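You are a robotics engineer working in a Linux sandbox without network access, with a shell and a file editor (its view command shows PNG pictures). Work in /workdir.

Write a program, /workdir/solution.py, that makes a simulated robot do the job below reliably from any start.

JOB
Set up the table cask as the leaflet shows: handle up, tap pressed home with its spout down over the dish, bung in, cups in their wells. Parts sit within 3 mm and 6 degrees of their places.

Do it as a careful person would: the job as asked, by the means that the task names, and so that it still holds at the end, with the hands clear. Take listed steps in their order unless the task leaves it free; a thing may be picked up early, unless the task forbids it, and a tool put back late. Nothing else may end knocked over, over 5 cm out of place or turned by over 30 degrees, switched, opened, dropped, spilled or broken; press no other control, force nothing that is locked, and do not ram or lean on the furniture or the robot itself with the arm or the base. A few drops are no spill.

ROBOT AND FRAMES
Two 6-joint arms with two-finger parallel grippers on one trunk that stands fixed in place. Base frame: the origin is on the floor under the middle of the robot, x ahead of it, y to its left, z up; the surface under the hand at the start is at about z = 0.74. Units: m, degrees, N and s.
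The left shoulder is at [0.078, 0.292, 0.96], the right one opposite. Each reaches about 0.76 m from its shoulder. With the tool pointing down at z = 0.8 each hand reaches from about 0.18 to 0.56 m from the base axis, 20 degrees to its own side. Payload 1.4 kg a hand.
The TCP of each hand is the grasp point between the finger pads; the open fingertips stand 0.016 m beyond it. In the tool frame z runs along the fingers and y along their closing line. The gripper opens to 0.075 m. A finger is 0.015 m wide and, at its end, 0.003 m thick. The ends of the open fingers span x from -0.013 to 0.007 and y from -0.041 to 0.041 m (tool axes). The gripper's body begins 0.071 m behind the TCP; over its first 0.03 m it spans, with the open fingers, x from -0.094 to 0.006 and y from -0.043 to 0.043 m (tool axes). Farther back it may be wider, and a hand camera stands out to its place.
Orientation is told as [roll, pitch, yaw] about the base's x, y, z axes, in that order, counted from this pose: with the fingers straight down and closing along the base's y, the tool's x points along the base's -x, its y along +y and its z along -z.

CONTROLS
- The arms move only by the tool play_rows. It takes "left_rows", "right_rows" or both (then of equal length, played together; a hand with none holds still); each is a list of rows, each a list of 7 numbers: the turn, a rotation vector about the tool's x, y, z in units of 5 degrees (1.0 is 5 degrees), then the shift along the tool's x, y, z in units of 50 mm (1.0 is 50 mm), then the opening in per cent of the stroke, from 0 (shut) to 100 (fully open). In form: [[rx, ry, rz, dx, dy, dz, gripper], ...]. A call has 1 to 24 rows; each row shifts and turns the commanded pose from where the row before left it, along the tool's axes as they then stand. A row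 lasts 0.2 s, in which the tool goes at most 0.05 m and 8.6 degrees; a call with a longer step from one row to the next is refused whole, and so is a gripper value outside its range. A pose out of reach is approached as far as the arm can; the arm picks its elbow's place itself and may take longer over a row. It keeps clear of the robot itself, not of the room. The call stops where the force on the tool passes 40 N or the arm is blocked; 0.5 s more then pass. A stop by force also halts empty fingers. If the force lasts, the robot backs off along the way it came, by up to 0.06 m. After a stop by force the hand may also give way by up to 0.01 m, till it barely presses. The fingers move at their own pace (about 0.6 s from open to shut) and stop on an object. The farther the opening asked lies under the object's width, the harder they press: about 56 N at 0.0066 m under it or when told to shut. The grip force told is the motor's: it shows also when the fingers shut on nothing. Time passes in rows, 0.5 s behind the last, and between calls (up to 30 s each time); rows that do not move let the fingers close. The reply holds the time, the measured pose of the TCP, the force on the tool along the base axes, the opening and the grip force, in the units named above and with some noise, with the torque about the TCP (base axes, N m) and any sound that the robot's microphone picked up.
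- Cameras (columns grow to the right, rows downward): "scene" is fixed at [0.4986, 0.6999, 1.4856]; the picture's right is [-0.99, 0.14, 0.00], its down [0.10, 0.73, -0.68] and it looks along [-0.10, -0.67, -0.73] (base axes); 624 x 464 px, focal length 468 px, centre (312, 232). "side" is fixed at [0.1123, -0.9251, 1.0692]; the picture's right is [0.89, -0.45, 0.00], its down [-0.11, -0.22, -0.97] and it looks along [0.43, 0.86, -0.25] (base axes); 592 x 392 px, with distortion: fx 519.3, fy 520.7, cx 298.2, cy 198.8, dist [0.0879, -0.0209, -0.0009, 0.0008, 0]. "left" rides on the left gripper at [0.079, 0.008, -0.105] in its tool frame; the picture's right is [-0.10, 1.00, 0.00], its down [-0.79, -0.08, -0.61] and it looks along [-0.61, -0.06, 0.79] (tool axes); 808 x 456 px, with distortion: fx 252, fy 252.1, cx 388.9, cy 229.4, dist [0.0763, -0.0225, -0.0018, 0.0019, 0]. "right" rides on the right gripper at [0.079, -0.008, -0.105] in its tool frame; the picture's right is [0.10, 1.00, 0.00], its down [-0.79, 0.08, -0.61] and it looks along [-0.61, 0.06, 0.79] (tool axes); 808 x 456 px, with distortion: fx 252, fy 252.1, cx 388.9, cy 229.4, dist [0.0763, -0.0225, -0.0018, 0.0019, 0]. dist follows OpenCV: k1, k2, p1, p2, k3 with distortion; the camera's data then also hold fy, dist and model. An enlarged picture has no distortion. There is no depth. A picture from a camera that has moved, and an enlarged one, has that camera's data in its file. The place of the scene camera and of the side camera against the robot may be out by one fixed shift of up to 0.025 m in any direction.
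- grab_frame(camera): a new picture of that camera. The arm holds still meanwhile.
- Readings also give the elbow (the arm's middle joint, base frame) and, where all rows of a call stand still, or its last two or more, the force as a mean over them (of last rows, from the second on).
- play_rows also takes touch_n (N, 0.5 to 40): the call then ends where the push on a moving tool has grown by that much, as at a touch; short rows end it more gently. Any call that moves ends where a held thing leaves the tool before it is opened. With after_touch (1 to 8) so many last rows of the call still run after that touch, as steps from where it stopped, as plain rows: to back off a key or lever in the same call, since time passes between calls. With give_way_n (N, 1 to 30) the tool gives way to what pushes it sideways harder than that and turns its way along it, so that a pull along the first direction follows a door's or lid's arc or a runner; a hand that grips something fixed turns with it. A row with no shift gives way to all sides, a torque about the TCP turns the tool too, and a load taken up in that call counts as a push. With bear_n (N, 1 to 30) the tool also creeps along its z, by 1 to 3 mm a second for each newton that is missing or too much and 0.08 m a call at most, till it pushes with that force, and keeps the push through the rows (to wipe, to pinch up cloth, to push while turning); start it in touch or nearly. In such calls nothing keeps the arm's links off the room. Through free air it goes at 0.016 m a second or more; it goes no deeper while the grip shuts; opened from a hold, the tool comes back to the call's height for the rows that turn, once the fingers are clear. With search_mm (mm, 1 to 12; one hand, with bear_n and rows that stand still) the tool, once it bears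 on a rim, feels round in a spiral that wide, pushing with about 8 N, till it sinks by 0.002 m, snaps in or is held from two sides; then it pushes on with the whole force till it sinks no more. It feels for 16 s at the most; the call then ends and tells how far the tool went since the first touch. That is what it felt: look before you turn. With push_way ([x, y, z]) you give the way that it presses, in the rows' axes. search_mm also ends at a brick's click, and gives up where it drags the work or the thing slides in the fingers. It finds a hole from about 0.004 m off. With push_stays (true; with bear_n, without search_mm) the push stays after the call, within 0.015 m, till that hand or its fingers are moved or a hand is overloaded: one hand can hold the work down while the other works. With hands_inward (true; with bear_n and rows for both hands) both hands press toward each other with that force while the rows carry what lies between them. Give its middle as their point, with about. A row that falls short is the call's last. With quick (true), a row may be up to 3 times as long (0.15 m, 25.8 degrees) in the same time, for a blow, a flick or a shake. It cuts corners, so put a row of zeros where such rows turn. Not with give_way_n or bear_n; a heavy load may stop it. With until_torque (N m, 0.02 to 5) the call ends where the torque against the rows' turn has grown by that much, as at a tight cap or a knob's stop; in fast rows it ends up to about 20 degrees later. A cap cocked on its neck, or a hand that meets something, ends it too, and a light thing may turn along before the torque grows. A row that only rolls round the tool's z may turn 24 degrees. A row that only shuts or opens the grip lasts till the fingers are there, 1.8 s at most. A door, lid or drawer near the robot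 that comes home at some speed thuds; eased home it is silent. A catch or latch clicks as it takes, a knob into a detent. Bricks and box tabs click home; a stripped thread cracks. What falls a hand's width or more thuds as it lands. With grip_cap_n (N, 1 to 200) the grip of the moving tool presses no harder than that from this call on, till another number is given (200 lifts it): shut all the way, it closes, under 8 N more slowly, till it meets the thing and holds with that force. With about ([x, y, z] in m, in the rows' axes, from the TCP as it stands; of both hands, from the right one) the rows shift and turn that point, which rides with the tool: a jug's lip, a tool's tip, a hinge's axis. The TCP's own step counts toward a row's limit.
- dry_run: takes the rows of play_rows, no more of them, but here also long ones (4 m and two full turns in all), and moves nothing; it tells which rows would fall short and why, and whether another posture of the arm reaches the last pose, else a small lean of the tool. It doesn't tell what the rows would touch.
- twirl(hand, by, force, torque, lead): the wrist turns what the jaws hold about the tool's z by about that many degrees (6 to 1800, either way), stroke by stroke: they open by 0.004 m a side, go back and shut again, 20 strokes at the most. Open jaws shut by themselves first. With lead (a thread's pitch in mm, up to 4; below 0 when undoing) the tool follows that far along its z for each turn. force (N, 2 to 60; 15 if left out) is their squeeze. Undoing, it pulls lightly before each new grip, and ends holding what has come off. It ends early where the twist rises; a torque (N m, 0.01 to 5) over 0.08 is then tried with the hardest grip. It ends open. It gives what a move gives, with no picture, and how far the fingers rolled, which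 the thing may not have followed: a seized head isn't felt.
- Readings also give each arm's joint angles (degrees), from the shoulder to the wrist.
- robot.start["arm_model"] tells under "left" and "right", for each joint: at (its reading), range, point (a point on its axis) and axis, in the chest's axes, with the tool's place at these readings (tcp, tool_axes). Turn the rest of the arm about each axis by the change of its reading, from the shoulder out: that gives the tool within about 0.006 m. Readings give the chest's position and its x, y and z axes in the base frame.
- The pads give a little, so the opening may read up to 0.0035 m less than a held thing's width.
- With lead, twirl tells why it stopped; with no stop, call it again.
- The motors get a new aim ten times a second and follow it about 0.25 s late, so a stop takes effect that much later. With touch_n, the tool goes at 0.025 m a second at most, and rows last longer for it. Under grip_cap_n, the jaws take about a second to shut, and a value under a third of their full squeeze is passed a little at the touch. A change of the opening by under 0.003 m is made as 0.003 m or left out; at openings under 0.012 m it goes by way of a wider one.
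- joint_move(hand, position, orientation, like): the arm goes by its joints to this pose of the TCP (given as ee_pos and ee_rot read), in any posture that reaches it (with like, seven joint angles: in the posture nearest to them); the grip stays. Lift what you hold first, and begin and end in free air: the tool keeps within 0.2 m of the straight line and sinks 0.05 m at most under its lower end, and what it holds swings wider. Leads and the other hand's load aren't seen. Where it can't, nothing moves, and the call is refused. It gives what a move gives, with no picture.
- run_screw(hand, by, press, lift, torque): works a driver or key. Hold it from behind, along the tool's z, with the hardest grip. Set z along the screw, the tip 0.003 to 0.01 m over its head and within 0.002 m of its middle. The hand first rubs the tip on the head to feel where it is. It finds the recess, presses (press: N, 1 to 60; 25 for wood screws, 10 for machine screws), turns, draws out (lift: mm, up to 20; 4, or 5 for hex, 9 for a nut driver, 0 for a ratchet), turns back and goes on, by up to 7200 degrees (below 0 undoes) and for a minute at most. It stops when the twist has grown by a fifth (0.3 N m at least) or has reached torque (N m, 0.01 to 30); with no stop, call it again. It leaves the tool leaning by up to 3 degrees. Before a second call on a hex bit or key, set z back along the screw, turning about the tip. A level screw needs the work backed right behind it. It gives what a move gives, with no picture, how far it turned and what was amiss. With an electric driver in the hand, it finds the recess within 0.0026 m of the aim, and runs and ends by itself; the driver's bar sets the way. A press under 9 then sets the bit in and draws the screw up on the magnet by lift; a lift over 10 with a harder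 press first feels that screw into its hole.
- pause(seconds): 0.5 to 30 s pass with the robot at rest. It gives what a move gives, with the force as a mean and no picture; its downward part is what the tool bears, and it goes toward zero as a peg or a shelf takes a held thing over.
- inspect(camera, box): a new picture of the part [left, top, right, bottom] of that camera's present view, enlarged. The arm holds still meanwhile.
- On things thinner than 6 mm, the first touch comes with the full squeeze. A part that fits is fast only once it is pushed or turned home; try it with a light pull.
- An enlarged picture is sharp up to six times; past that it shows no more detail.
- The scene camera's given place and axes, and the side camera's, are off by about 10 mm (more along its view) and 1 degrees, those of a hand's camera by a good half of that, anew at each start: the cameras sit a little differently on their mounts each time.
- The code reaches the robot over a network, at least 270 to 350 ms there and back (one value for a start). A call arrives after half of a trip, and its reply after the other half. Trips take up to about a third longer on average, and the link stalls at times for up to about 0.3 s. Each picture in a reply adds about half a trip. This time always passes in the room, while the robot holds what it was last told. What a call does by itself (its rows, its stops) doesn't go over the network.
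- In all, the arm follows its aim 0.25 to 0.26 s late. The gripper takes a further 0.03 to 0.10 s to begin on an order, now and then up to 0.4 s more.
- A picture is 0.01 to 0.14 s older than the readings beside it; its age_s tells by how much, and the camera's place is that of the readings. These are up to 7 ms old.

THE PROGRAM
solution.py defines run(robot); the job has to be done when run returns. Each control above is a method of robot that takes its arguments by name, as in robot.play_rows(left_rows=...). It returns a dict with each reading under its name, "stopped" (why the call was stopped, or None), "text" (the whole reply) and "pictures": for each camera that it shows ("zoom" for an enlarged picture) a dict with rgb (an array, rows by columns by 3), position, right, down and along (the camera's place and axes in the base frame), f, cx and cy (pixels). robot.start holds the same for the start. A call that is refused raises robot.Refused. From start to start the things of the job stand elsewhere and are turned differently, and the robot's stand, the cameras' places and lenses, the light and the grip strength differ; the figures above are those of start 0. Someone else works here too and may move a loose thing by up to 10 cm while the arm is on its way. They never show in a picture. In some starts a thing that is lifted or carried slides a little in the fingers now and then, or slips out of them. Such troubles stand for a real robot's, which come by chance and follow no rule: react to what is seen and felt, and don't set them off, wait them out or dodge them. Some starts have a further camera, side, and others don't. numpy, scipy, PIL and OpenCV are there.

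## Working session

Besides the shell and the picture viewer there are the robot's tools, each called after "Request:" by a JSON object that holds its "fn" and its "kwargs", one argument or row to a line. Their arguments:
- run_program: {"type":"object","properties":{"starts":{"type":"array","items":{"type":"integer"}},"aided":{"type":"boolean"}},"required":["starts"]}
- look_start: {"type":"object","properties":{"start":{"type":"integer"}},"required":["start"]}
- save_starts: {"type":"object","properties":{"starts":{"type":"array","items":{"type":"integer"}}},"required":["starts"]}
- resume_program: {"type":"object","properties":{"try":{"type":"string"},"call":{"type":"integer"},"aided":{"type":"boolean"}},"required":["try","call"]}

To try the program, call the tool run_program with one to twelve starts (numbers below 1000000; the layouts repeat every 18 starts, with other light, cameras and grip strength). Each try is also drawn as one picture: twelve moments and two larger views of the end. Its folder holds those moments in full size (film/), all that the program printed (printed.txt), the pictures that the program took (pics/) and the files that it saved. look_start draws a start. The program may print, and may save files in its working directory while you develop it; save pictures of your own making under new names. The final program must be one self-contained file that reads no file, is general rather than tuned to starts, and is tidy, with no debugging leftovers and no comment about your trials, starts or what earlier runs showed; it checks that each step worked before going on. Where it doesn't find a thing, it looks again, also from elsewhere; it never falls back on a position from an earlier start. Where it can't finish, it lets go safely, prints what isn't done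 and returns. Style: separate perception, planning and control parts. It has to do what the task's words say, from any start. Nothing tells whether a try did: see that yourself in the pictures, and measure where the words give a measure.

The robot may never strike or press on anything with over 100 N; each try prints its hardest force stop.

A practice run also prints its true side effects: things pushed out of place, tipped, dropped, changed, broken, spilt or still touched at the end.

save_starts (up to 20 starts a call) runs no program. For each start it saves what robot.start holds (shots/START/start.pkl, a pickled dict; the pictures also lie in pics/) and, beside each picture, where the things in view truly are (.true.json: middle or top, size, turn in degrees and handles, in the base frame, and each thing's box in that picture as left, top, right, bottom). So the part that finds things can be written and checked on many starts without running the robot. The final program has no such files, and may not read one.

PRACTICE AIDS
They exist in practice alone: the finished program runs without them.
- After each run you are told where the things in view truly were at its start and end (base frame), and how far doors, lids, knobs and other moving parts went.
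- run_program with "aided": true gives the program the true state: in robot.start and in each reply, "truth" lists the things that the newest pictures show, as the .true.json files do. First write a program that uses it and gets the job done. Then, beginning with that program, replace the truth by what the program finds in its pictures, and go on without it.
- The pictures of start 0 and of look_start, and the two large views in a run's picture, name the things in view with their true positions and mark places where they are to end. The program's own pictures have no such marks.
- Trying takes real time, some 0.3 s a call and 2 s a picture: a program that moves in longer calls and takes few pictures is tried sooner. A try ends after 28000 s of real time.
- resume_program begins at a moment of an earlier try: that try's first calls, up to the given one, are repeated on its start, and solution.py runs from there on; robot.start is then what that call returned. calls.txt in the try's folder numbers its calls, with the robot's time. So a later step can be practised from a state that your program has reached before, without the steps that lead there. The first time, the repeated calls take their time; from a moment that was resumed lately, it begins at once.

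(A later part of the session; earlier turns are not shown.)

```bash
cd /workdir; cat src/00_head.py src/60_space.py
```

```text
"""Set up the table cask as its leaflet shows: saddles, dish, cask, tap, bung, cups.

Parts of this file: geometry, the robot's model, perception, planning, control, the job.
Poses are 4 x 4 matrices; lengths are in metres and angles in radians.
"""
import contextlib
import functools
import itertools

import cv2
import numpy as np
from scipy.sparse.csgraph import dijkstra
from scipy.spatial import ConvexHull
from scipy.spatial.distance import cdist
from scipy.spatial.transform import Rotation

DEG = np.pi / 180
MM = 0.001
TABLE_Z = 0.74
X, Y, Z = np.eye(3)


# ======================================================================================
# Geometry
# ======================================================================================

def unit(v):
    v = np.asarray(v, float)
    return v / np.maximum(np.linalg.norm(v, axis=-1, keepdims=True), 1e-12)


def norm(v):
    return np.linalg.norm(v, axis=-1)


def turn(vector):
    """Rotation matrix of a rotation vector, or a stack of them."""
    vector = np.array(vector, float)
    return Rotation.from_rotvec(vector.reshape(-1, 3)).as_matrix().reshape(vector.shape + (3,))


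def turn_vector(R):
    return Rotation.from_matrix(np.reshape(R, (-1, 3, 3))).as_rotvec().reshape(R.shape[:-1])


def pose(R=np.eye(3), p=(0, 0, 0)):
    T = np.zeros(np.broadcast_shapes(np.shape(R)[:-2], np.shape(p)[:-1]) + (4, 4))
    T[..., :3, :3], T[..., :3, 3], T[..., 3, 3] = R, p, 1
    return T


def shift(*p):
    return pose(p=np.asarray(p[0] if len(p) == 1 else p))


def spin(axis, angle):
    return pose(turn(np.multiply.outer(angle, axis)))


def inverse(T):
    out = np.zeros_like(T)
    out[..., :3, :3] = np.swapaxes(T[..., :3, :3], -1, -2)
    out[..., :3, 3] = -np.einsum('...ij,...j->...i', out[..., :3, :3], T[..., :3, 3])
    out[..., 3, 3] = 1
    return out


def apply(T, points):
    """Points moved by a pose; a stack of poses gives a stack of copies."""
    origin = T[:3, 3] if T.ndim == 2 else T[..., None, :3, 3]
    return np.asarray(points) @ np.swapaxes(T[..., :3, :3], -1, -2) + origin


def twist_pose(twist):
    """Pose of a small motion [shift, turn]."""
    return pose(turn(twist[3:]), twist[:3])


def pose_twist(T):
    return np.concatenate([T[..., :3, 3], turn_vector(T[..., :3, :3])], -1)


def adjoint(T):
    """Turns a small motion in the frame T into the same motion in the frame that T is given in."""
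    R = T[:3, :3]
    return np.block([[R, np.cross(T[:3, 3], R.T).T], [np.zeros((3, 3)), R]])


def spread(shifts, turns):
    """Covariance of a small motion from its standard deviations in millimetres and degrees."""
    return np.diag(np.r_[np.ones(3) * shifts * MM, np.ones(3) * turns * DEG] ** 2)


def frame(z, y, origin=(0, 0, 0)):
    """Pose with this z axis, whose y axis is as near to y as can be."""
    z = unit(z)
    x = unit(np.cross(y, z))
    return pose(np.stack(np.broadcast_arrays(x, np.cross(z, x), z), -1), origin)


def swing(a, b):
    """The least rotation that takes direction a to direction b."""
    axis = np.cross(a, b)
    if norm(axis) < 1e-9:
        axis = np.cross(a, X if abs(unit(a)[0]) < 0.9 else Y)
    return turn(unit(axis) * angle_between(a, b))


def far_apart(A, B, shift_, turn_):
    move = pose_twist(inverse(A) @ B)
    return norm(move[:3]) > shift_ or norm(move[3:]) > turn_


def yaw_of(T):
    return np.arctan2(T[1, 0], T[0, 0])


def angle_between(a, b):
    return np.arccos(np.clip(np.sum(unit(a) * unit(b), -1), -1, 1))


# ======================================================================================
# Planning: free space and routes through it
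# ======================================================================================

FAR = 35 * MM
ARM_ROOM = 4 * MM
TRAVEL_ROOM = 30 * MM
TABLE_GRAZE = 2 * MM


def solid_gap(solids, poses, points, radii=0):
    """Least distance, up to FAR, of some solids from points or balls given in each of the poses."""
    gaps = np.full(len(poses), FAR)
    radii = np.broadcast_to(radii, len(points))
    middle = points.mean(0)
    centres = poses[:, :3, :3] @ middle + poses[:, :3, 3]
    reach = (norm(points - middle) + radii).max() + FAR
    for solid in solids:
        near = np.flatnonzero(solid.box_distance(centres) < reach)
        if len(near):
            moved = apply(poses[near].astype(np.float32), points.astype(np.float32))
            distance = solid.box_distance(moved) - radii
            close = distance < np.minimum(gaps[near], FAR)[:, None]
            distance[close] = solid.distance(moved[close]) - np.broadcast_to(radii, close.shape)[close]
            gaps[near] = np.minimum(gaps[near], distance.min(1))
    return gaps


def hand_gap(gap, tools, openings):
    """Least distance of the fingers and the hand's body from what the function gap measures."""
    jaw = np.multiply.outer(openings, Y / 2)
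    body = ARM_BALLS[6]
    return np.min([gap(tools, body[:, :3], body[:, 3] + ARM_ROOM)]
                  + [gap(tools @ shift(side * jaw), points) for side, points in FINGER_POINTS.items()], 0)


def body_gap(solids, T):
    """The function that measures distances from some solids at the pose T."""
    return lambda poses, *balls: solid_gap(solids, inverse(T) @ poses, *balls)


@functools.cache
def finger_solids(*openings):
    """Solids that cover the fingers at all of these openings, given in millimetres."""
    return [Solid([np.split(finger_mesh(opening * MM, part).triangles, 2)[side] for opening in openings])
            for part in (FINGER[1:4], FINGER[3:]) for side in (0, 1)]


class Space:
    """What one arm may run into: the table, the things, the trunk, itself and the other arm.

    other_q and jaws, if given, stand for the other arm's joint angles and for its openings.
    """

    def __init__(self, world, limb, without=(), other_q=None, jaws=None):
        self.limb = limb
        other = world.other(limb)
        frames = other.frames(other_q)
        jaws = np.round(np.array(jaws or [other.opening]) / MM)
        self.gaps = [body_gap(finger_solids(*jaws), frames[6]), body_gap(TRUNK.solids, np.eye(4))]
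        self.gaps += [body_gap(thing.kind.solids, thing.T) for thing in world.known()
                      if not any(map(thing.goes_with, (limb, *without)))]
        self.other = ball_centres(frames)

    def gap(self, poses, points, radii=0):
        heights = poses[:, 2, :3] @ points.T + poses[:, 2, 3:] - radii
        gaps = [heights.min(1) - TABLE_Z + TABLE_GRAZE] + [gap(poses, points, radii) for gap in self.gaps]
        gaps = np.min(gaps, 0)
        reach = (norm(points) + radii).max() + BALL_RADII + FAR
        near = norm(poses[:, None, :3, 3] - self.other) < reach
        for j in np.flatnonzero(near.any(0)):
            k = near[:, j]
            centres = np.einsum('nij,ni->nj', poses[k, :3, :3], self.other[j] - poses[k, :3, 3])
            apart = cdist(centres, points) - radii - BALL_RADII[j] - ARM_ROOM
            gaps[k] = np.minimum(gaps[k], apart.min(1))
        return gaps

    def clearance(self, q, openings, load=None):
        """Least distance of the arm from anything, for a stack of joint angles.

        load are the points, in the tool's frame, of what the hand carries.
        """
        frames = self.limb.frames(q)
        gaps = [hand_gap(self.gap, frames[:, 6], openings)]
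        for link in (2, 3, 4):
            balls = ARM_BALLS[link]
            gaps.append(self.gap(frames[:, link], balls[:, :3], balls[:, 3] + ARM_ROOM))
        centres = ball_centres(frames)
        hand, upper = BALL_LINKS == 6, BALL_LINKS < 3
        apart = norm(centres[:, hand, None] - centres[:, None, upper])
        gaps.append(4 * (apart - BALL_RADII[hand, None] - BALL_RADII[upper]).min((1, 2)))
        if load is not None:
            gaps.append(self.gap(frames[:, 6], load))
        return np.min(gaps, 0)


JOINT_REACH = np.array([0.5, 0.5, 0.4, 0.25, 0.2, 0.14])


def joint_distance(a, b):
    """About how far the hand's farthest point goes between two sets of joint angles."""
    return norm((a - b) * JOINT_REACH)


def route(space, start, goal, opening, load, rng):
    """Joint angles that lead from start to goal well clear of everything, or None."""
    ends = np.array([start, goal])
    end_gaps = space.clearance(ends, opening, load)

    def free(q):
        near_ends = (end_gaps - 2 * MM + 0.12 * joint_distance(q[:, None], ends)).min(1)
        return space.clearance(q, opening, load) > np.minimum(near_ends, room)

    def open_between(a, b):
        return free(np.linspace(a, b, 3 + int(joint_distance(a, b) / (14 * MM)))[1:-1]).all()

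    for count, noise, room in ((60, 0.5, TRAVEL_ROOM), (150, 1, 20 * MM), (400, 1.5, 12 * MM)):
        share = np.clip(rng.uniform(-0.5, 1.5, (count, 1)), 0, 1)
        tools = space.limb.frames(start + share * (goal - start))[:, 6]
        inward = unit(space.limb.root[:3, 3] - tools[:, :3, 3]) * [1, 1, 0]
        size = rng.uniform(0.1, 1, (count, 1))
        tools[:, :3, 3] += size * (0.2 * Z + inward * rng.uniform(0, 0.15, (count, 1)))
        q = space.limb.solve(tools) + size * noise * rng.normal(size=(count, 6)) * 15 * DEG
        q = q[space.limb.margin(q) > 0]
        nodes = np.r_[ends, q[free(q)]]
        lengths = joint_distance(nodes[:, None], nodes) + 0.03
        lengths *= 1 + noise * lengths
        checked = set()
        while len(checked) < 2 * count:
            before = dijkstra(lengths, indices=1, return_predecessors=True)[1]
            if before[0] < 0:
                break
            chain = [0]
            while chain[-1] != 1:
                chain.append(before[chain[-1]])
            for a, b in zip(chain, chain[1:]):
                if (a, b) not in checked:
                    checked.add((a, b))
                    if not open_between(nodes[a], nodes[b]):
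                        lengths[a, b] = lengths[b, a] = np.inf
                        break
            else:
                return nodes[chain]
    return None
```

```bash
cd /workdir; cat src/62_grasps.py src/63_seats.py
```

```text
# ======================================================================================
# Planning: grasps, and the moves that bring a thing to its seat
# ======================================================================================

JAW_ROOM = 8 * MM
BACK_OFF = 50 * MM
LIFT = 36 * MM
PAD = 9 * MM * Z


class Grasps:
    """Ways to hold a thing: poses of the tool in the thing's frame, widths of the jaws, costs,
    and the torques that they bear well."""

    def __init__(self, tools, widths, costs, holds):
        self.tools, self.widths = np.asarray(tools), np.asarray(widths)
        self.costs, self.holds = (np.broadcast_to(a, self.widths.shape) for a in (costs, holds))
        self.openings = np.minimum(self.widths + 2 * JAW_ROOM, STROKE)

    def __add__(self, other):
        return Grasps(*(np.concatenate([a, b]) for a, b in zip(self.arrays(), other.arrays())))

    def __getitem__(self, index):
        return Grasps(*(a[index] for a in self.arrays()))

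    def arrays(self):
        return self.tools, self.widths, self.costs, self.holds


def pinches(kind, point, across, widths, depth, best, cost, hold=0.2):
    """Grasps that close along across on a point, which lies depth beyond the TCP.

    All lengths are in millimetres. best is the direction that the fingers should rather point in.
    """
    tilts = np.arange(-180, 180, 9) * DEG
    pad = at(min(0, 0.45 * depth - 5), 0, depth)
    flips = spin(Z, np.array([0] if kind.round else [0, np.pi]))
    square = frame(best - across * (across @ best), across, np.array(point) * MM)
    tools = (square @ spin(Y, tilts)[:, None] @ flips @ inverse(pad)).reshape(-1, 4, 4)
    gap = body_gap(kind.solids, np.eye(4))
    found = np.full(len(tools), np.nan)
    for width in np.arange(widths[-1], widths[0] - 0.1, -1) * MM:
        found[hand_gap(gap, tools, width) > -0.6 * MM] = width
    costs = cost + 0.5 * np.repeat(tilts, len(flips)) ** 2
    grasps = Grasps(tools, found, costs, hold)[np.isfinite(found)]
    return grasps[hand_gap(gap, grasps.tools, grasps.openings) > 1.6 * MM]


def about_z(degrees):
    return turn(Z * degrees * DEG) @ X


@functools.cache
def cask_holds():
    """Grasps by which a hand holds the seated cask against the tap."""
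    rows = [((0, y, 32), turn(Y * a * DEG) @ X, [24], 11, -Y, (y - 56) / 5)
            for y in (57, 59, 61) for a in range(0, 180, 15)]
    rows += [((0, 82, z), about_z(a), [15.6], 4, turn(Z * a * DEG) @ -Y, 5 + abs(a) / 30 + (z - 78) / 10)
             for z in (78, 86) for a in (-45, -30, -15, 0, 15, 30, 45)]
    return functools.reduce(Grasps.__add__, (pinches(CASK, *row) for row in rows))


@functools.cache
def tow_grasps(kind):
    """Grasps by which a hand slides the plinth, or the rack by one of its saddles."""
    if kind is SADDLE:
        rows = [((x, 0, z), turn(X * a * DEG) @ Y, [12, 22], 7, -Z, abs(a) / 3 + x / 50)
                for x, z in ((0, 36), (26, 44)) for a in range(-20, 21, 5)]
        return functools.reduce(Grasps.__add__, (pinches(SADDLE, *row) for row in rows))
    walls = [((np.sign(x) * 123, y), X, 1) for x, y in CUP_WELLS] + [((0, -103.7), Y, 0)]
    tools = [at(*point, PLINTH_TOP - 7.5) @ frame(-Z, side * across) @ spin(Y, tilt * DEG) @ at(-1, 0, -15)
             for point, across, _ in walls for side in (1, -1) for tilt in (-20, -10, 0, 10, 20)]
    return Grasps(tools, np.full(len(tools), 13.5 * MM), np.repeat([wall[2] for wall in walls], 10), 1)


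@functools.cache
def grasps_of(kind):
    rows = {
        SADDLE: [((x, 0, z), Y, [12], depth, -Z, cost) for x, z, depth, cost in (
            (0, 33, 4, 0), (26, 41, 4, 0.3), (41, 58, 4, 0.8), (45, 65, 9, 1.5))]
        + [((0, 0, 17), Z, [54], 10, Y, 3)],
        CASK: [((0, 82, z), about_z(a), [15.6], 4, turn(Z * a * DEG) @ -(Y + Z), abs(a) / 40 + (z - 80) / 40)
               for z in (82, 92, 102) for a in (-30, -15, 0, 15, 30)]
        + [((0, -20, z), about_z(a), [24], 11, -Z, (z - 146) / 3, 0.05)
           for z in (146, 147.5, 149) for a in range(0, 180, 15)],
        TAP: [((0, 0, z), about_z(a), [18], depth, -Z, depth / 8)
              for z in (10, 13) for depth in (7, 9.5) for a in (30, 45, 60, 80, 100, 120, 135, 150)]
        + [((0, 0, 34), about_z(a), [18], depth, -Z, abs(a) / 30) for depth in (6, 9) for a in (-30, -15, 0, 15, 30)]
        + [((x, 19, 28), Z, [4.3], 11, -Y, 0.5) for x in (-8, 0, 8)]
        + [((0, 0, 37), about_z(a), [18], 11, -Z, 3) for a in (80, 100)]
        + [((0, -0.6, 28), about_z(a), [47, 49], 11, -Z, 3) for a in (80, 90, 100)]
        + [((0, 0, 14.5), Z, [51], 9, -Y, 1.5)],
        DISH: [((0, 0, 18), X, [48], 10, -Z, 0), ((0, 0, 11), X, [48], 7, -Z, 0.5)],
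        CUP: [((0, 0, z), X, [40, 45], depth, -Z, cost) for z, depth, cost in ((40, 3, 0), (42, 8, 0.3), (43, 11, 1.5))],
        BUNG: [((0, 0, z), X, [22], depth, -Z, cost) for z, depth, cost in ((23, 9, 0), (24.5, 11, 1))]
        + [((0, 0, 5), X, [12.5], 11, Z, 1)],
    }[kind]
    return functools.reduce(Grasps.__add__, (pinches(kind, *row) for row in rows))


def clear_of(grasps, thing, riders):
    """The grasps of a thing that keep off what it bears."""
    for rider in riders:
        gap = body_gap(rider.kind.solids, inverse(thing.T) @ rider.T)
        grasps = grasps[hand_gap(gap, grasps.tools, grasps.openings) > 3 * MM]
    return grasps


def askew(space, thing, grasps, rng, count=60000):
    """The grasps, turned a little at random, that best fit into an arm's space.

    The thing turns to suit as the jaws shut.
    """
    kind, grasps = thing.kind, grasps[rng.integers(len(grasps.costs), size=count)]
    square = thing.T @ kind.same[rng.integers(len(kind.same), size=count)] @ grasps.tools @ shift(PAD)
    leans = turn(rng.uniform(-25, 25, (count, 3)) * rng.uniform(0.2, 1, (count, 3)) * DEG)
    tools = shift(rng.uniform(0, 1.5 * MM, (count, 1)) * Z) @ square @ pose(leans) @ shift(-PAD)
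    off = np.arccos(leans[:, 1, 1]) / (24 * DEG)
    turned = Grasps(inverse(thing.T) @ tools, grasps.widths + 5 * MM * off, grasps.costs + 1 + 8 * off, grasps.holds)
    q = space.limb.solve(tools)
    margins = space.limb.margin(q)
    k = np.flatnonzero((margins > 0) & (tools[:, 2, 2] < -0.2))
    gaps = np.minimum(space.clearance(q[k], turned.openings[k]),
                      hand_gap(body_gap(kind.solids, thing.T), tools[k], turned.openings[k]))
    k, gaps = k[gaps > 1.6 * MM], gaps[gaps > 1.6 * MM]
    return turned[k[np.argsort(turned.costs[k] + effort(q[k], margins[k], gaps))[:30]]]


def effort(q, margins, gaps):
    """The cost of working at joint angles so near to their limits and to other things."""
    return (10 / (1 + margins / (2 * DEG)) + 0.4 * np.sum(q[:, 3:] ** 2 * [0.3, 1, 0.3], 1)
            + 8 * MM / np.maximum(gaps, 1.2 * MM))


def tips_over(kind, T, grasp):
    """Whether this is the upright cask held by its handle, which would swing in the jaws if lifted."""
    return (kind is CASK and T[2, 2] > 0.9) & (grasp[..., 1, 3] > 55 * MM)


def tipping(T):
    """Moves that tip the upright cask over on the table till its handle is nearly on top, then lift it."""
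    middle = apply(T, 70 * MM * Z)
    turns = shift(middle) @ pose(turn(np.outer(np.linspace(0, 72, 9) * DEG, T[:3, 0]))) @ shift(-middle)
    lowest = apply(turns @ T, CASK.points)[..., 2].min(1)
    moves = shift(np.outer(lowest[0] - lowest + 2 * MM, Z)) @ turns
    return np.r_[moves[1:], [shift(Z * LIFT) @ moves[-1]]]


class Stations:
    """For each grasp, the best way for one arm to take or leave a thing at the pose T.

    The thing comes and goes along up. The open hand comes and goes along ways. costs are infinite
    where there is no way. held is the grasp that the arm has already, which may come closer to things.
    """

    def __init__(self, space, kind, T, grasps, up=Z, held=None, lift=LIFT):
        self.space, self.T = space, T
        count = len(grasps.costs)
        tools = ((T @ kind.same)[:, None] @ grasps.tools).reshape(-1, 4, 4)
        openings, widths = (np.tile(a, len(kind.same)) for a in (grasps.openings, grasps.widths))
        self.least = np.tile(np.where(np.arange(count) == held, -0.5 * MM, 1.2 * MM), len(kind.same))
        costs = self.rate(tools, openings, np.zeros(len(tools)))
        levers = norm((apply(T, kind.middle) - tools[:, :3, 3])[:, :2])
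        tipped = np.tile(tips_over(kind, T, grasps.tools), len(kind.same))
        for share in (1, 0.5):
            costs = self.rate(shift(up * lift * share) @ tools, widths, costs)
        if tipped.any():
            moves = tipping(T)[2::2]
            if min(gap(moves @ T, kind.points).min() for gap in space.gaps) < 6 * MM:
                costs[tipped] = np.inf
            for move in moves:
                costs = np.where(tipped, self.rate(move @ tools, widths, np.where(tipped, costs, np.inf)), costs)
            levers[tipped] = 0
        ways = np.zeros((len(tools), 3))
        best = np.full(len(tools), np.inf)
        for rise in (0, 1, 9):
            way = unit(rise * Z - tools[:, :3, 2])
            tried = np.where(costs + 0.1 * rise ** 0.5 < best - 0.2, costs + 0.1 * rise ** 0.5, np.inf)
            for share in (1, 0.5, 0.25):
                tried = self.rate(shift(way * BACK_OFF * share) @ tools, openings, tried,
                                  body_gap(kind.solids, T))
            ways[tried < best], best = way[tried < best], np.minimum(tried, best)
        best += (levers * kind.mass * norm(GRAVITY) / np.tile(grasps.holds, len(kind.same))) ** 2
        pick = best.reshape(-1, count).argmin(0) * count + np.arange(count)
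        self.tools, self.ways, self.costs = tools[pick], ways[pick], best[pick]

    def rate(self, tools, openings, costs, own_gap=None):
        """The costs, raised to those of having the tool at these poses."""
        limb = self.space.limb
        costs = costs.copy()
        k = np.flatnonzero(np.isfinite(costs))
        q = limb.solve(tools[k])
        margins = limb.margin(q)
        costs[k[margins <= 0]] = np.inf
        k, q, margins = k[margins > 0], q[margins > 0], margins[margins > 0]
        if len(k):
            gaps = self.space.clearance(q, openings[k])
            if own_gap:
                gaps = np.minimum(gaps, hand_gap(own_gap, tools[k], openings[k]))
            costs[k] = np.maximum(costs[k], np.where(gaps > self.least[k], effort(q, margins, gaps), np.inf))
        return costs


class Seat:
    """The place on the thing base where the leaflet wants a thing of some kind.

    The thing's point tip goes in first, and for the length depth. It has to meet its place within
    slack, and takes up to force to go home. The hand may let go of it when it is loose above its place.
    """

    FITS = {  # tip, depth, slack, loose (millimetres), forces
        SADDLE: (-10, 9, 0.6, 2, (5, 10, 16)),
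        DISH: (0, 11, 0.8, 3, (2, 4)),
        CASK: (70, 0, 0.9, 0, (3,)),
        TAP: (-11, 10, 0.5, 0, (4, 8, 12, *range(16, 45, 3))),
        BUNG: (0, 10, 0.6, 0, (5, 10)),
        CUP: (0, 11, 0.9, 3, (2, 4)),
    }
    SHIFT, TURN = 2.2 * MM, 4.5 * DEG

    def __init__(self, kind, base, place, needs=()):
        self.kind, self.base, self.place, self.needs = kind, base, place, needs
        *lengths, self.forces = self.FITS[kind]
        tip, self.depth, self.slack, self.loose = np.array(lengths) * MM
        self.tip = tip * Z
        self.tight = kind in (TAP, BUNG)

    @property
    def T(self):
        return self.base.T @ self.place

    @property
    def up(self):
        """The way out of the seat."""
        return self.base.T[:3, 2] if self.kind is CASK else self.T[:3, 2]

    def height(self, thing):
        return (apply(thing.T, self.tip) - apply(self.T, self.tip)) @ self.up

    def errors(self, thing):
        """How far a thing is shifted and turned from this place."""
        T = inverse(self.T) @ thing.T
        turned = angle_between(T[:3, 2], Z) if self.kind.round else norm(pose_twist(T @ self.kind.same)[:, 3:]).min()
        return norm(apply(T, self.kind.middle) - self.kind.middle), turned

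    def holds(self, thing, leeway=1):
        shifted, turned = self.errors(thing)
        return (thing.known and thing.kind is self.kind and not thing.limb
                and shifted < leeway * self.SHIFT and turned < leeway * self.TURN)


def leaflet_steps(world):
    """The seats in the leaflet's order; among seats of a kind, those farthest from the robot first."""
    plinth, cask = world.one(PLINTH), world.one(CASK)

    def on_plinth(kind, places):
        return sorted((Seat(kind, plinth, place) for place in places), key=lambda seat: -seat.T[0, 3])

    saddles, dish = on_plinth(SADDLE, SADDLE_SEATS), Seat(DISH, plinth, DISH_SEAT)
    cradle = Seat(CASK, plinth, CASK_SEAT, saddles)
    return (saddles + [dish, cradle, Seat(TAP, cask, TAP_SEAT, [cradle]), Seat(BUNG, cask, BUNG_SEAT, [cradle])]
            + on_plinth(CUP, CUP_SEATS))
```

```bash
cd /workdir; cat src/64_plan.py src/66_tow.py
```

```text
class Stop:
    """A pose on a thing's way, with each arm's Stations for bringing it there and for taking it on.

    In the air, giver holds the thing at the joint angles q.
    """

    def __init__(self, T, bring, take, cost=0.0, giver=None, q=None):
        self.T, self.bring, self.take, self.cost, self.giver, self.q = T, bring, take, cost, giver, q

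    def least(self, grasps):
        return min(((take.costs + grasps.costs).min() for take in self.take.values()), default=np.inf)


class OneGrasp:
    """Stands for Stations where only the grasp k is of use."""

    def __init__(self, T, grasps, k):
        self.tools, self.ways = T @ grasps.tools, np.zeros((len(grasps.costs), 3))
        self.costs = np.where(np.arange(len(grasps.costs)) == k, 0, np.inf)


class Move:
    """One carry: an arm takes a thing with the grasp k at one stop and leaves it at the next.

    via are the stops between the first and the last one of the whole chain.
    """

    def __init__(self, limb, grasps, k, chain, cost):
        self.limb, self.cost, self.via, self.in_air = limb, cost, chain[1:-1], bool(chain[1].giver)
        self.width, self.opening = grasps.widths[k], grasps.openings[k]
        take, bring = chain[0].take[limb], chain[1].bring[limb]
        self.start = chain[0].T
        self.grasp, self.take_way = inverse(self.start) @ take.tools[k], take.ways[k]
        self.goal, self.leave_way = bring.tools[k] @ inverse(self.grasp), bring.ways[k]


def counter_force(T, tools):
    """The force by which tools on the cask at T bear a unit push on the tap and keep the cask from tipping."""
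    points = (inverse(T) @ tools @ shift(PAD))[..., :3, 3]
    return T[:3, 2] - np.multiply.outer((points[..., 1] - TAP_SEAT[1, 3]) / (112 * MM - points[..., 2]), Z)


def most_force(limb, q, force):
    """How many times a force the soft arm can put forth before it lags so far that it is stopped."""
    frames = limb.frames(q)
    J = jacobian(frames, (frames[..., 6, :, :] @ shift(PAD))[..., :3, 3])
    lags = np.einsum('...ij,...i->...j', J[..., :3, :], force) / STIFFNESS
    turned = norm(np.einsum('...ij,...j->...i', J[..., 3:, :], lags))
    room = np.where(lags > 0, JOINT_HIGH - q, q - JOINT_LOW) + np.sign(lags) * limb.zero.value + 2 * DEG
    return np.minimum(42 * DEG / turned, (np.minimum(room, 28 * DEG) / (abs(lags) + 1e-9)).min(-1))


class Planner:
    TABLE_COST = 4
    HANDOVER_COST = 8

    def __init__(self, world):
        self.world = world
        self.rng = np.random.default_rng(0)

    def park(self, limb):
        """Joint angles that keep an arm out of the other's way."""
        return np.array([-limb.sign * 75, -15, 100, 80, 0, 0]) * DEG

    def space(self, limb, without=()):
        """An arm's space while the other one is parked."""
        return Space(self.world, limb, without, self.park(self.world.other(limb)))

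    def viewpoint(self, limb, point):
        """Joint angles at which the hand points at a spot of the table from well above all things."""
        places = self.rng.uniform((0.24, point[1] - 0.2, 1.0), (0.5, point[1] + 0.2, 1.12), (400, 3))
        tools = frame(point - places, np.cross(Z, places - limb.root[:3, 3]), places)
        q = limb.solve(tools)
        fine = limb.margin(q) > 5 * DEG
        if not fine.any():
            return None
        free = Space(self.world, limb).clearance(q[fine], STROKE) >= FAR
        return q[fine][free][np.argmin(tools[fine][free, 2, 2])] if free.any() else None

    def stop(self, thing, T, grasps, up=Z, cost=0.0):
        stations = {limb: Stations(self.space(limb, [thing]), thing.kind, T, grasps, up,
                                   len(grasps.costs) - 1 if limb is thing.limb else None)
                    for limb in self.world.limbs}
        return Stop(T, stations, stations, cost)

    def hold(self, limb, tap):
        """The Move by which an arm takes hold of the seated cask, well away from the tap's place."""
        cask = self.world.one(CASK)
        grasps = clear_of(cask_holds(), cask, self.world.riders(cask))
        stations = Stations(self.space(limb, [cask, tap]), CASK, cask.T, grasps, lift=0)
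        k = np.flatnonzero(np.isfinite(stations.costs))
        if not len(k):
            return None
        q = limb.solve(stations.tools[k])
        balls = ball_centres(limb.frames(q))
        room = (norm(balls - apply(cask.T @ TAP_SEAT, [0, 0.03, 0.12])) - BALL_RADII).min(1)
        weakness = np.maximum(23 - most_force(limb, q, counter_force(cask.T, stations.tools[k])), 0)
        costs = stations.costs[k] + grasps.costs[k] + 60 * np.maximum(0.16 - room, 0) + 0.7 * weakness
        return Move(limb, grasps, k[costs.argmin()], [Stop(cask.T, {limb: stations}, {limb: stations})] * 2,
                    costs.min())

    def seat_stop(self, thing, seat, grasps):
        """The stop at a seat. One arm has the tap by its barrel while the other holds the cask."""
        if seat.kind is not TAP:
            return self.stop(thing, shift(seat.up * seat.loose) @ seat.T, grasps, seat.up)
        stations = {}
        for limb in self.world.limbs:
            hold = self.hold(self.world.other(limb), thing)
            if hold:
                space = Space(self.world, limb, [thing], hold.limb.solve(hold.goal @ hold.grasp), [hold.width])
                stations[limb] = Stations(space, TAP, seat.T, grasps, seat.up,
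                                          len(grasps.costs) - 1 if limb is thing.limb else None)
                most = np.nan_to_num(most_force(limb, limb.solve(stations[limb].tools), -seat.up))
                weakness = 3 * (1 - grasps.tools[:, 2, 2] ** 2) + 0.6 * np.maximum(42 - most, 0)
                stations[limb].costs += np.where(grasps.widths > 14 * MM, hold.cost + weakness, np.inf)
        return Stop(seat.T, stations, stations)

    def handover(self, thing, grasps, k, giver, q):
        """The stop where the giver, at the joint angles q, holds a thing out with the grasp k."""
        tool = giver.frames(q)[6]
        T = tool @ inverse(grasps.tools[k])
        taker = self.world.other(giver)
        space = Space(self.world, taker, [thing], q, [grasps.widths[k], grasps.openings[k]])
        return Stop(T, {giver: OneGrasp(T, grasps, k)},
                    {taker: Stations(space, thing.kind, T, grasps, tool[:3, 2])}, self.HANDOVER_COST, giver, q)

    def table_stops(self, thing, goal, grasps, haste=1, rest=None):
        """Stops on free parts of the table: first the roomy ones and, with haste, those on the way."""
        kind = thing.kind
        if rest is None:
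            rest = min(kind.stands, key=lambda stand: angle_between(stand[2, :3], thing.T[2, :3]))
        spots = np.c_[self.rng.uniform((0.28, -0.5), (0.62, 0.5), (600, 2)), np.full(600, TABLE_Z + 0.02)]
        room = np.full(len(spots), 0.12)
        for other in self.world.known():
            if not other.goes_with(thing):
                local = apply(inverse(other.T), spots)
                room = np.min([room] + [solid.distance(local) for solid in other.kind.solids], 0)
        detour = norm(spots - thing.middle) + norm(spots - goal[:3, 3])
        order = np.argsort((0.3 + 0.7 * haste) * detour - 5 * room + self.rng.uniform(0, 0.3, len(spots)))
        for spot in spots[order[room[order] > 0.8 * kind.radius + 15 * MM]]:
            T = (shift(*spot[:2], TABLE_Z) @ spin(Z, self.rng.uniform(0, 2 * np.pi))
                 @ shift(-apply(rest, kind.middle) * [1, 1, 0]) @ rest)
            yield self.stop(thing, T, grasps, cost=self.TABLE_COST)

    def air_stops(self, thing, grasps, stops):
        """Handovers from grasps that can be had at one of the stops to grasps that suit the goal."""
        givers = [(limb, take.costs + grasps.costs) for stop in stops if stop is not stops[1]
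                  for limb, take in stop.take.items() if np.isfinite(take.costs).any()]
        while givers and thing.kind is not CASK:
            giver, costs = givers[int(len(givers) * self.rng.uniform() ** 3)]
            taker = self.world.other(giver)
            wanted = stops[1].bring[taker].costs if taker in stops[1].bring else np.zeros(len(costs))
            k, j = (np.argmin(c + self.rng.uniform(0, 5, len(c)))
                    for c in (costs, np.where(np.isfinite(wanted), wanted, 99) + grasps.costs))
            tools = pose(Rotation.random(300, self.rng).as_matrix(),
                         self.rng.uniform((0.3, -0.08, 0.92), (0.5, 0.08, 1.1), (300, 3)))
            q = giver.solve(tools)
            met = tools @ inverse(grasps.tools[k]) @ grasps.tools[j]
            ease = np.minimum(giver.margin(q), taker.margin(taker.solve(met)))
            q = q[np.argmax(ease)]
            if ease.max() > 8 * DEG and self.space(giver, [thing]).clearance(q[None], STROKE)[0] >= FAR:
                yield self.handover(thing, grasps, k, giver, q)
            else:
                yield Stop(None, {}, {})

    def first_stop(self, thing):
        """The thing's grasps, the one that holds it now being the last, and the stop where it is."""
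        grasps = clear_of(grasps_of(thing.kind), thing, self.world.riders(thing))
        holder = thing.limb
        if not holder:
            first = self.stop(thing, thing.T, grasps)
            if thing.kind.radius < SMALL and first.least(grasps) > 13:
                grasps = sum((askew(self.space(limb, [thing]), thing, grasps, self.rng)
                              for limb in self.world.limbs), grasps)
                first = self.stop(thing, thing.T, grasps)
            return grasps, first
        grasps = grasps + Grasps([inverse(thing.place.value)], [holder.opening + 2 * MM], 0, 0.2)
        first = self.handover(thing, grasps, len(grasps.costs) - 1, holder, holder.q)
        first.take[holder] = first.bring[holder]
        return grasps, first

    def next_move(self, thing, seat, before=None):
        """The first carry of the cheapest chain that brings a thing to a seat, or None.

        The stops of the Move before are tried first.
        """
        grasps, first = self.first_stop(thing)
        stops = [first, self.seat_stop(thing, seat, grasps)]
        floor = stops[0].least(grasps) + stops[1].least(grasps)
        if not np.isfinite(floor):
            return None
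        for stop in before.via if before else ():
            if not stop.giver:
                stops.append(self.stop(thing, stop.T, grasps, cost=stop.cost))
            else:
                unlike = norm((stop.T @ grasps.tools - stop.giver.frames(stop.q)[6]).reshape(-1, 16))
                for k in {unlike.argmin(), len(unlike) - 1 if stop.giver is thing.limb else unlike.argmin()}:
                    stops.append(self.handover(thing, grasps, k, stop.giver, stop.q))

        def carries(a, b):
            return {limb: a.take[limb].costs + b.bring[limb].costs + grasps.costs + b.cost + 0.1
                    for limb in a.take if limb in b.bring}

        on_table = self.table_stops(thing, seat.T, grasps)
        known = {}
        for batch in range(12):
            for a, b in itertools.product(stops, stops):
                if (a, b) not in known:
                    known[a, b] = min((c.min() for c in carries(a, b).values()), default=np.inf)
            lengths = np.array([[known[a, b] for b in stops] for a in stops])
            total, after = dijkstra(lengths.T, indices=1, return_predecessors=True)
            if total[0] < max(floor + 8 + 5 * batch, before.cost if before else 0):
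                break
            stops += itertools.islice(on_table, 12)
            stops += itertools.islice(self.air_stops(thing, grasps, stops), 20 * (batch > 0))
        if after[0] < 0:
            return None
        chain = [0]
        while chain[-1] != 1:
            chain.append(after[chain[-1]])
        limb, costs = min(carries(first, stops[chain[1]]).items(), key=lambda item: item[1].min())
        return Move(limb, grasps, costs.argmin(), [stops[k] for k in chain], total[0])

    def move_aside(self, thing, rest=None):
        """The Move that leaves a thing on a free and handy part of the table, or None.

        A held thing that can't be stood there is brought down just as it hangs in the fingers.
        """
        grasps, first = self.first_stop(thing)
        moves = []
        for count, stop in enumerate(itertools.islice(self.table_stops(thing, thing.T, grasps, 0, rest), 120)):
            for limb in [thing.limb] if thing.limb else self.world.limbs:
                costs = (first.take[limb].costs + stop.bring[limb].costs + grasps.costs
                         + 2 * min(stop.least(grasps), 50))
                if np.isfinite(costs.min()):
                    moves.append(Move(limb, grasps, costs.argmin(), [first, stop], costs.min()))
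            if len(moves) > 12 or moves and count > 40:
                break
        if not moves and thing.limb and rest is None:
            hanging = frame(-Z, Y) @ thing.place.value
            lowest = min(apply(hanging, thing.kind.points)[:, 2].min(), -FINGERTIP - 1 * MM)
            return self.move_aside(thing, shift(-lowest * Z) @ hanging)
        return min(moves, key=lambda move: move.cost, default=None)

    def pick_cost(self, thing):
        grasps, first = self.first_stop(thing)
        return first.least(grasps)

    def shut_in(self, seats):
        """The small things that are far easier to take now than when the cask lies in its saddles."""
        small = [thing for thing in self.world.known() if thing.kind.radius < SMALL and not thing.base]
        with self.world.imagined():
            for thing, seat in zip([*self.world.all(SADDLE), self.world.one(CASK)],
                                   [seat for seat in seats if seat.kind in (SADDLE, CASK)]):
                thing.mount(seat.base, seat.place, 1, 1)
            later = {thing: self.pick_cost(thing) for thing in small}
        return [thing for thing in small if later[thing] > 9 and later[thing] > self.pick_cost(thing) + 3]


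class Towing:
    """Plans a short slide of the rack or the plinth where the arms can't work well at its place."""

    EASY = 3.5
    SHIFTS = [(0, 0)] + [(length, angle) for length in (19, 38) for angle in (90, 135, 180, 225, 270)]
    TURNS = (0, -12, 12, -18, 18, -23, 23)

    def __init__(self, world, planner):
        self.world, self.planner = world, planner

    def rack_tasks(self):
        """For each saddle in the rack, the nearer one first, a function that rates taking it out."""
        saddles = sorted(self.world.riders(self.world.one(RACK)), key=lambda saddle: saddle.T[0, 3])

        def rate(k):
            for saddle in saddles[:k]:
                saddle.known = False
            return self.planner.pick_cost(saddles[k])
        return [functools.partial(rate, k) for k in range(len(saddles))]

    def plinth_tasks(self, seats, empty):
        """For each empty seat, a function that rates filling it once those before it are filled."""
        spare = [thing for thing in self.world.things if not any(seat.holds(thing) for seat in seats)]
        things = [spare.pop([thing.kind for thing in spare].index(seat.kind)) for seat in empty]

        def rate(k):
            for thing, seat in zip(things[:k], empty):
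                thing.mount(seat.base, seat.place, 1, 1)
            grasps = grasps_of(empty[k].kind)
            return self.planner.seat_stop(things[k], empty[k], grasps).least(grasps) - 8 * (empty[k].kind is TAP)
        return [functools.partial(rate, k) for k in range(len(empty))]

    def strain(self, base, T, task):
        """How much harder than easy a task is with the base at the pose T."""
        with self.world.imagined():
            base.put(T, 1, 1)
            return np.clip(task() - self.EASY, 0, 100)

    def crowding(self, base, T):
        """The cost of what the base meets on its way to T; only the empty block may be nudged."""
        move = pose_twist(inverse(base.T) @ T)
        poses = np.array([base.T @ twist_pose(share * move) for share in (0, 0.35, 0.7, 1)])
        cost = 0
        for other in self.world.known():
            if not other.goes_with(base):
                gaps = body_gap(other.kind.solids, other.T)(poses, surface_points(base.kind.mesh, 8 * MM))
                lack = min(gaps[0] - 1 * MM, 8 * MM) - gaps.min()
                if lack > 0:
                    cost += 3 + lack / (4 * MM) if other.kind is BLOCK and lack < 18 * MM else np.inf
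        return cost

    def carry(self, base, T):
        """The cheapest (handle, Move) that slides the base to the pose T."""
        best = None
        for handle in [base] if base.kind is PLINTH else self.world.riders(base):
            grasps = clear_of(tow_grasps(handle.kind), handle, self.world.riders(handle))
            slide = T @ inverse(base.T)
            for limb in self.world.limbs:
                take = Stations(self.planner.space(limb, [handle]), handle.kind, handle.T, grasps, lift=0)
                with self.world.imagined():
                    base.put(T, 1, 1)
                    leave = Stations(self.planner.space(limb, [handle]), handle.kind, handle.T, grasps, lift=0)
                same = norm((slide @ take.tools - leave.tools).reshape(-1, 16)) < 1e-3
                costs = np.where(same, take.costs + leave.costs + grasps.costs, np.inf)
                if costs.min() < (best[1].cost if best else np.inf):
                    chain = [Stop(handle.T, {}, {limb: take}), Stop(None, {limb: leave}, {})]
                    best = handle, Move(limb, grasps, costs.argmin(), chain, costs.min())
        return best

    def plan(self, base, home, tasks):
        """The (handle, Move) that best eases the tasks and keeps the base near home, or None."""
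        strains = [self.strain(base, base.T, task) for task in tasks]
        tasks = [tasks[k] for k in np.argsort(strains)[::-1]]
        options = [(3 + length / 25 + (turn_ / 16) ** 2,
                    shift(about_z(angle) * length * MM) @ home @ spin(Z, turn_ * DEG))
                   for length, angle in self.SHIFTS for turn_ in self.TURNS]
        least, best = sum(strains), None
        for cost, T in sorted(options, key=lambda option: option[0]):
            if cost < least:
                cost += self.crowding(base, T)
            for task in tasks:
                if cost < least:
                    cost += self.strain(base, T, task)
            tow = self.carry(base, T) if cost < least else None
            if tow and cost + 0.2 * tow[1].cost < least:
                least, best = cost + 0.2 * tow[1].cost, tow
        return best
```

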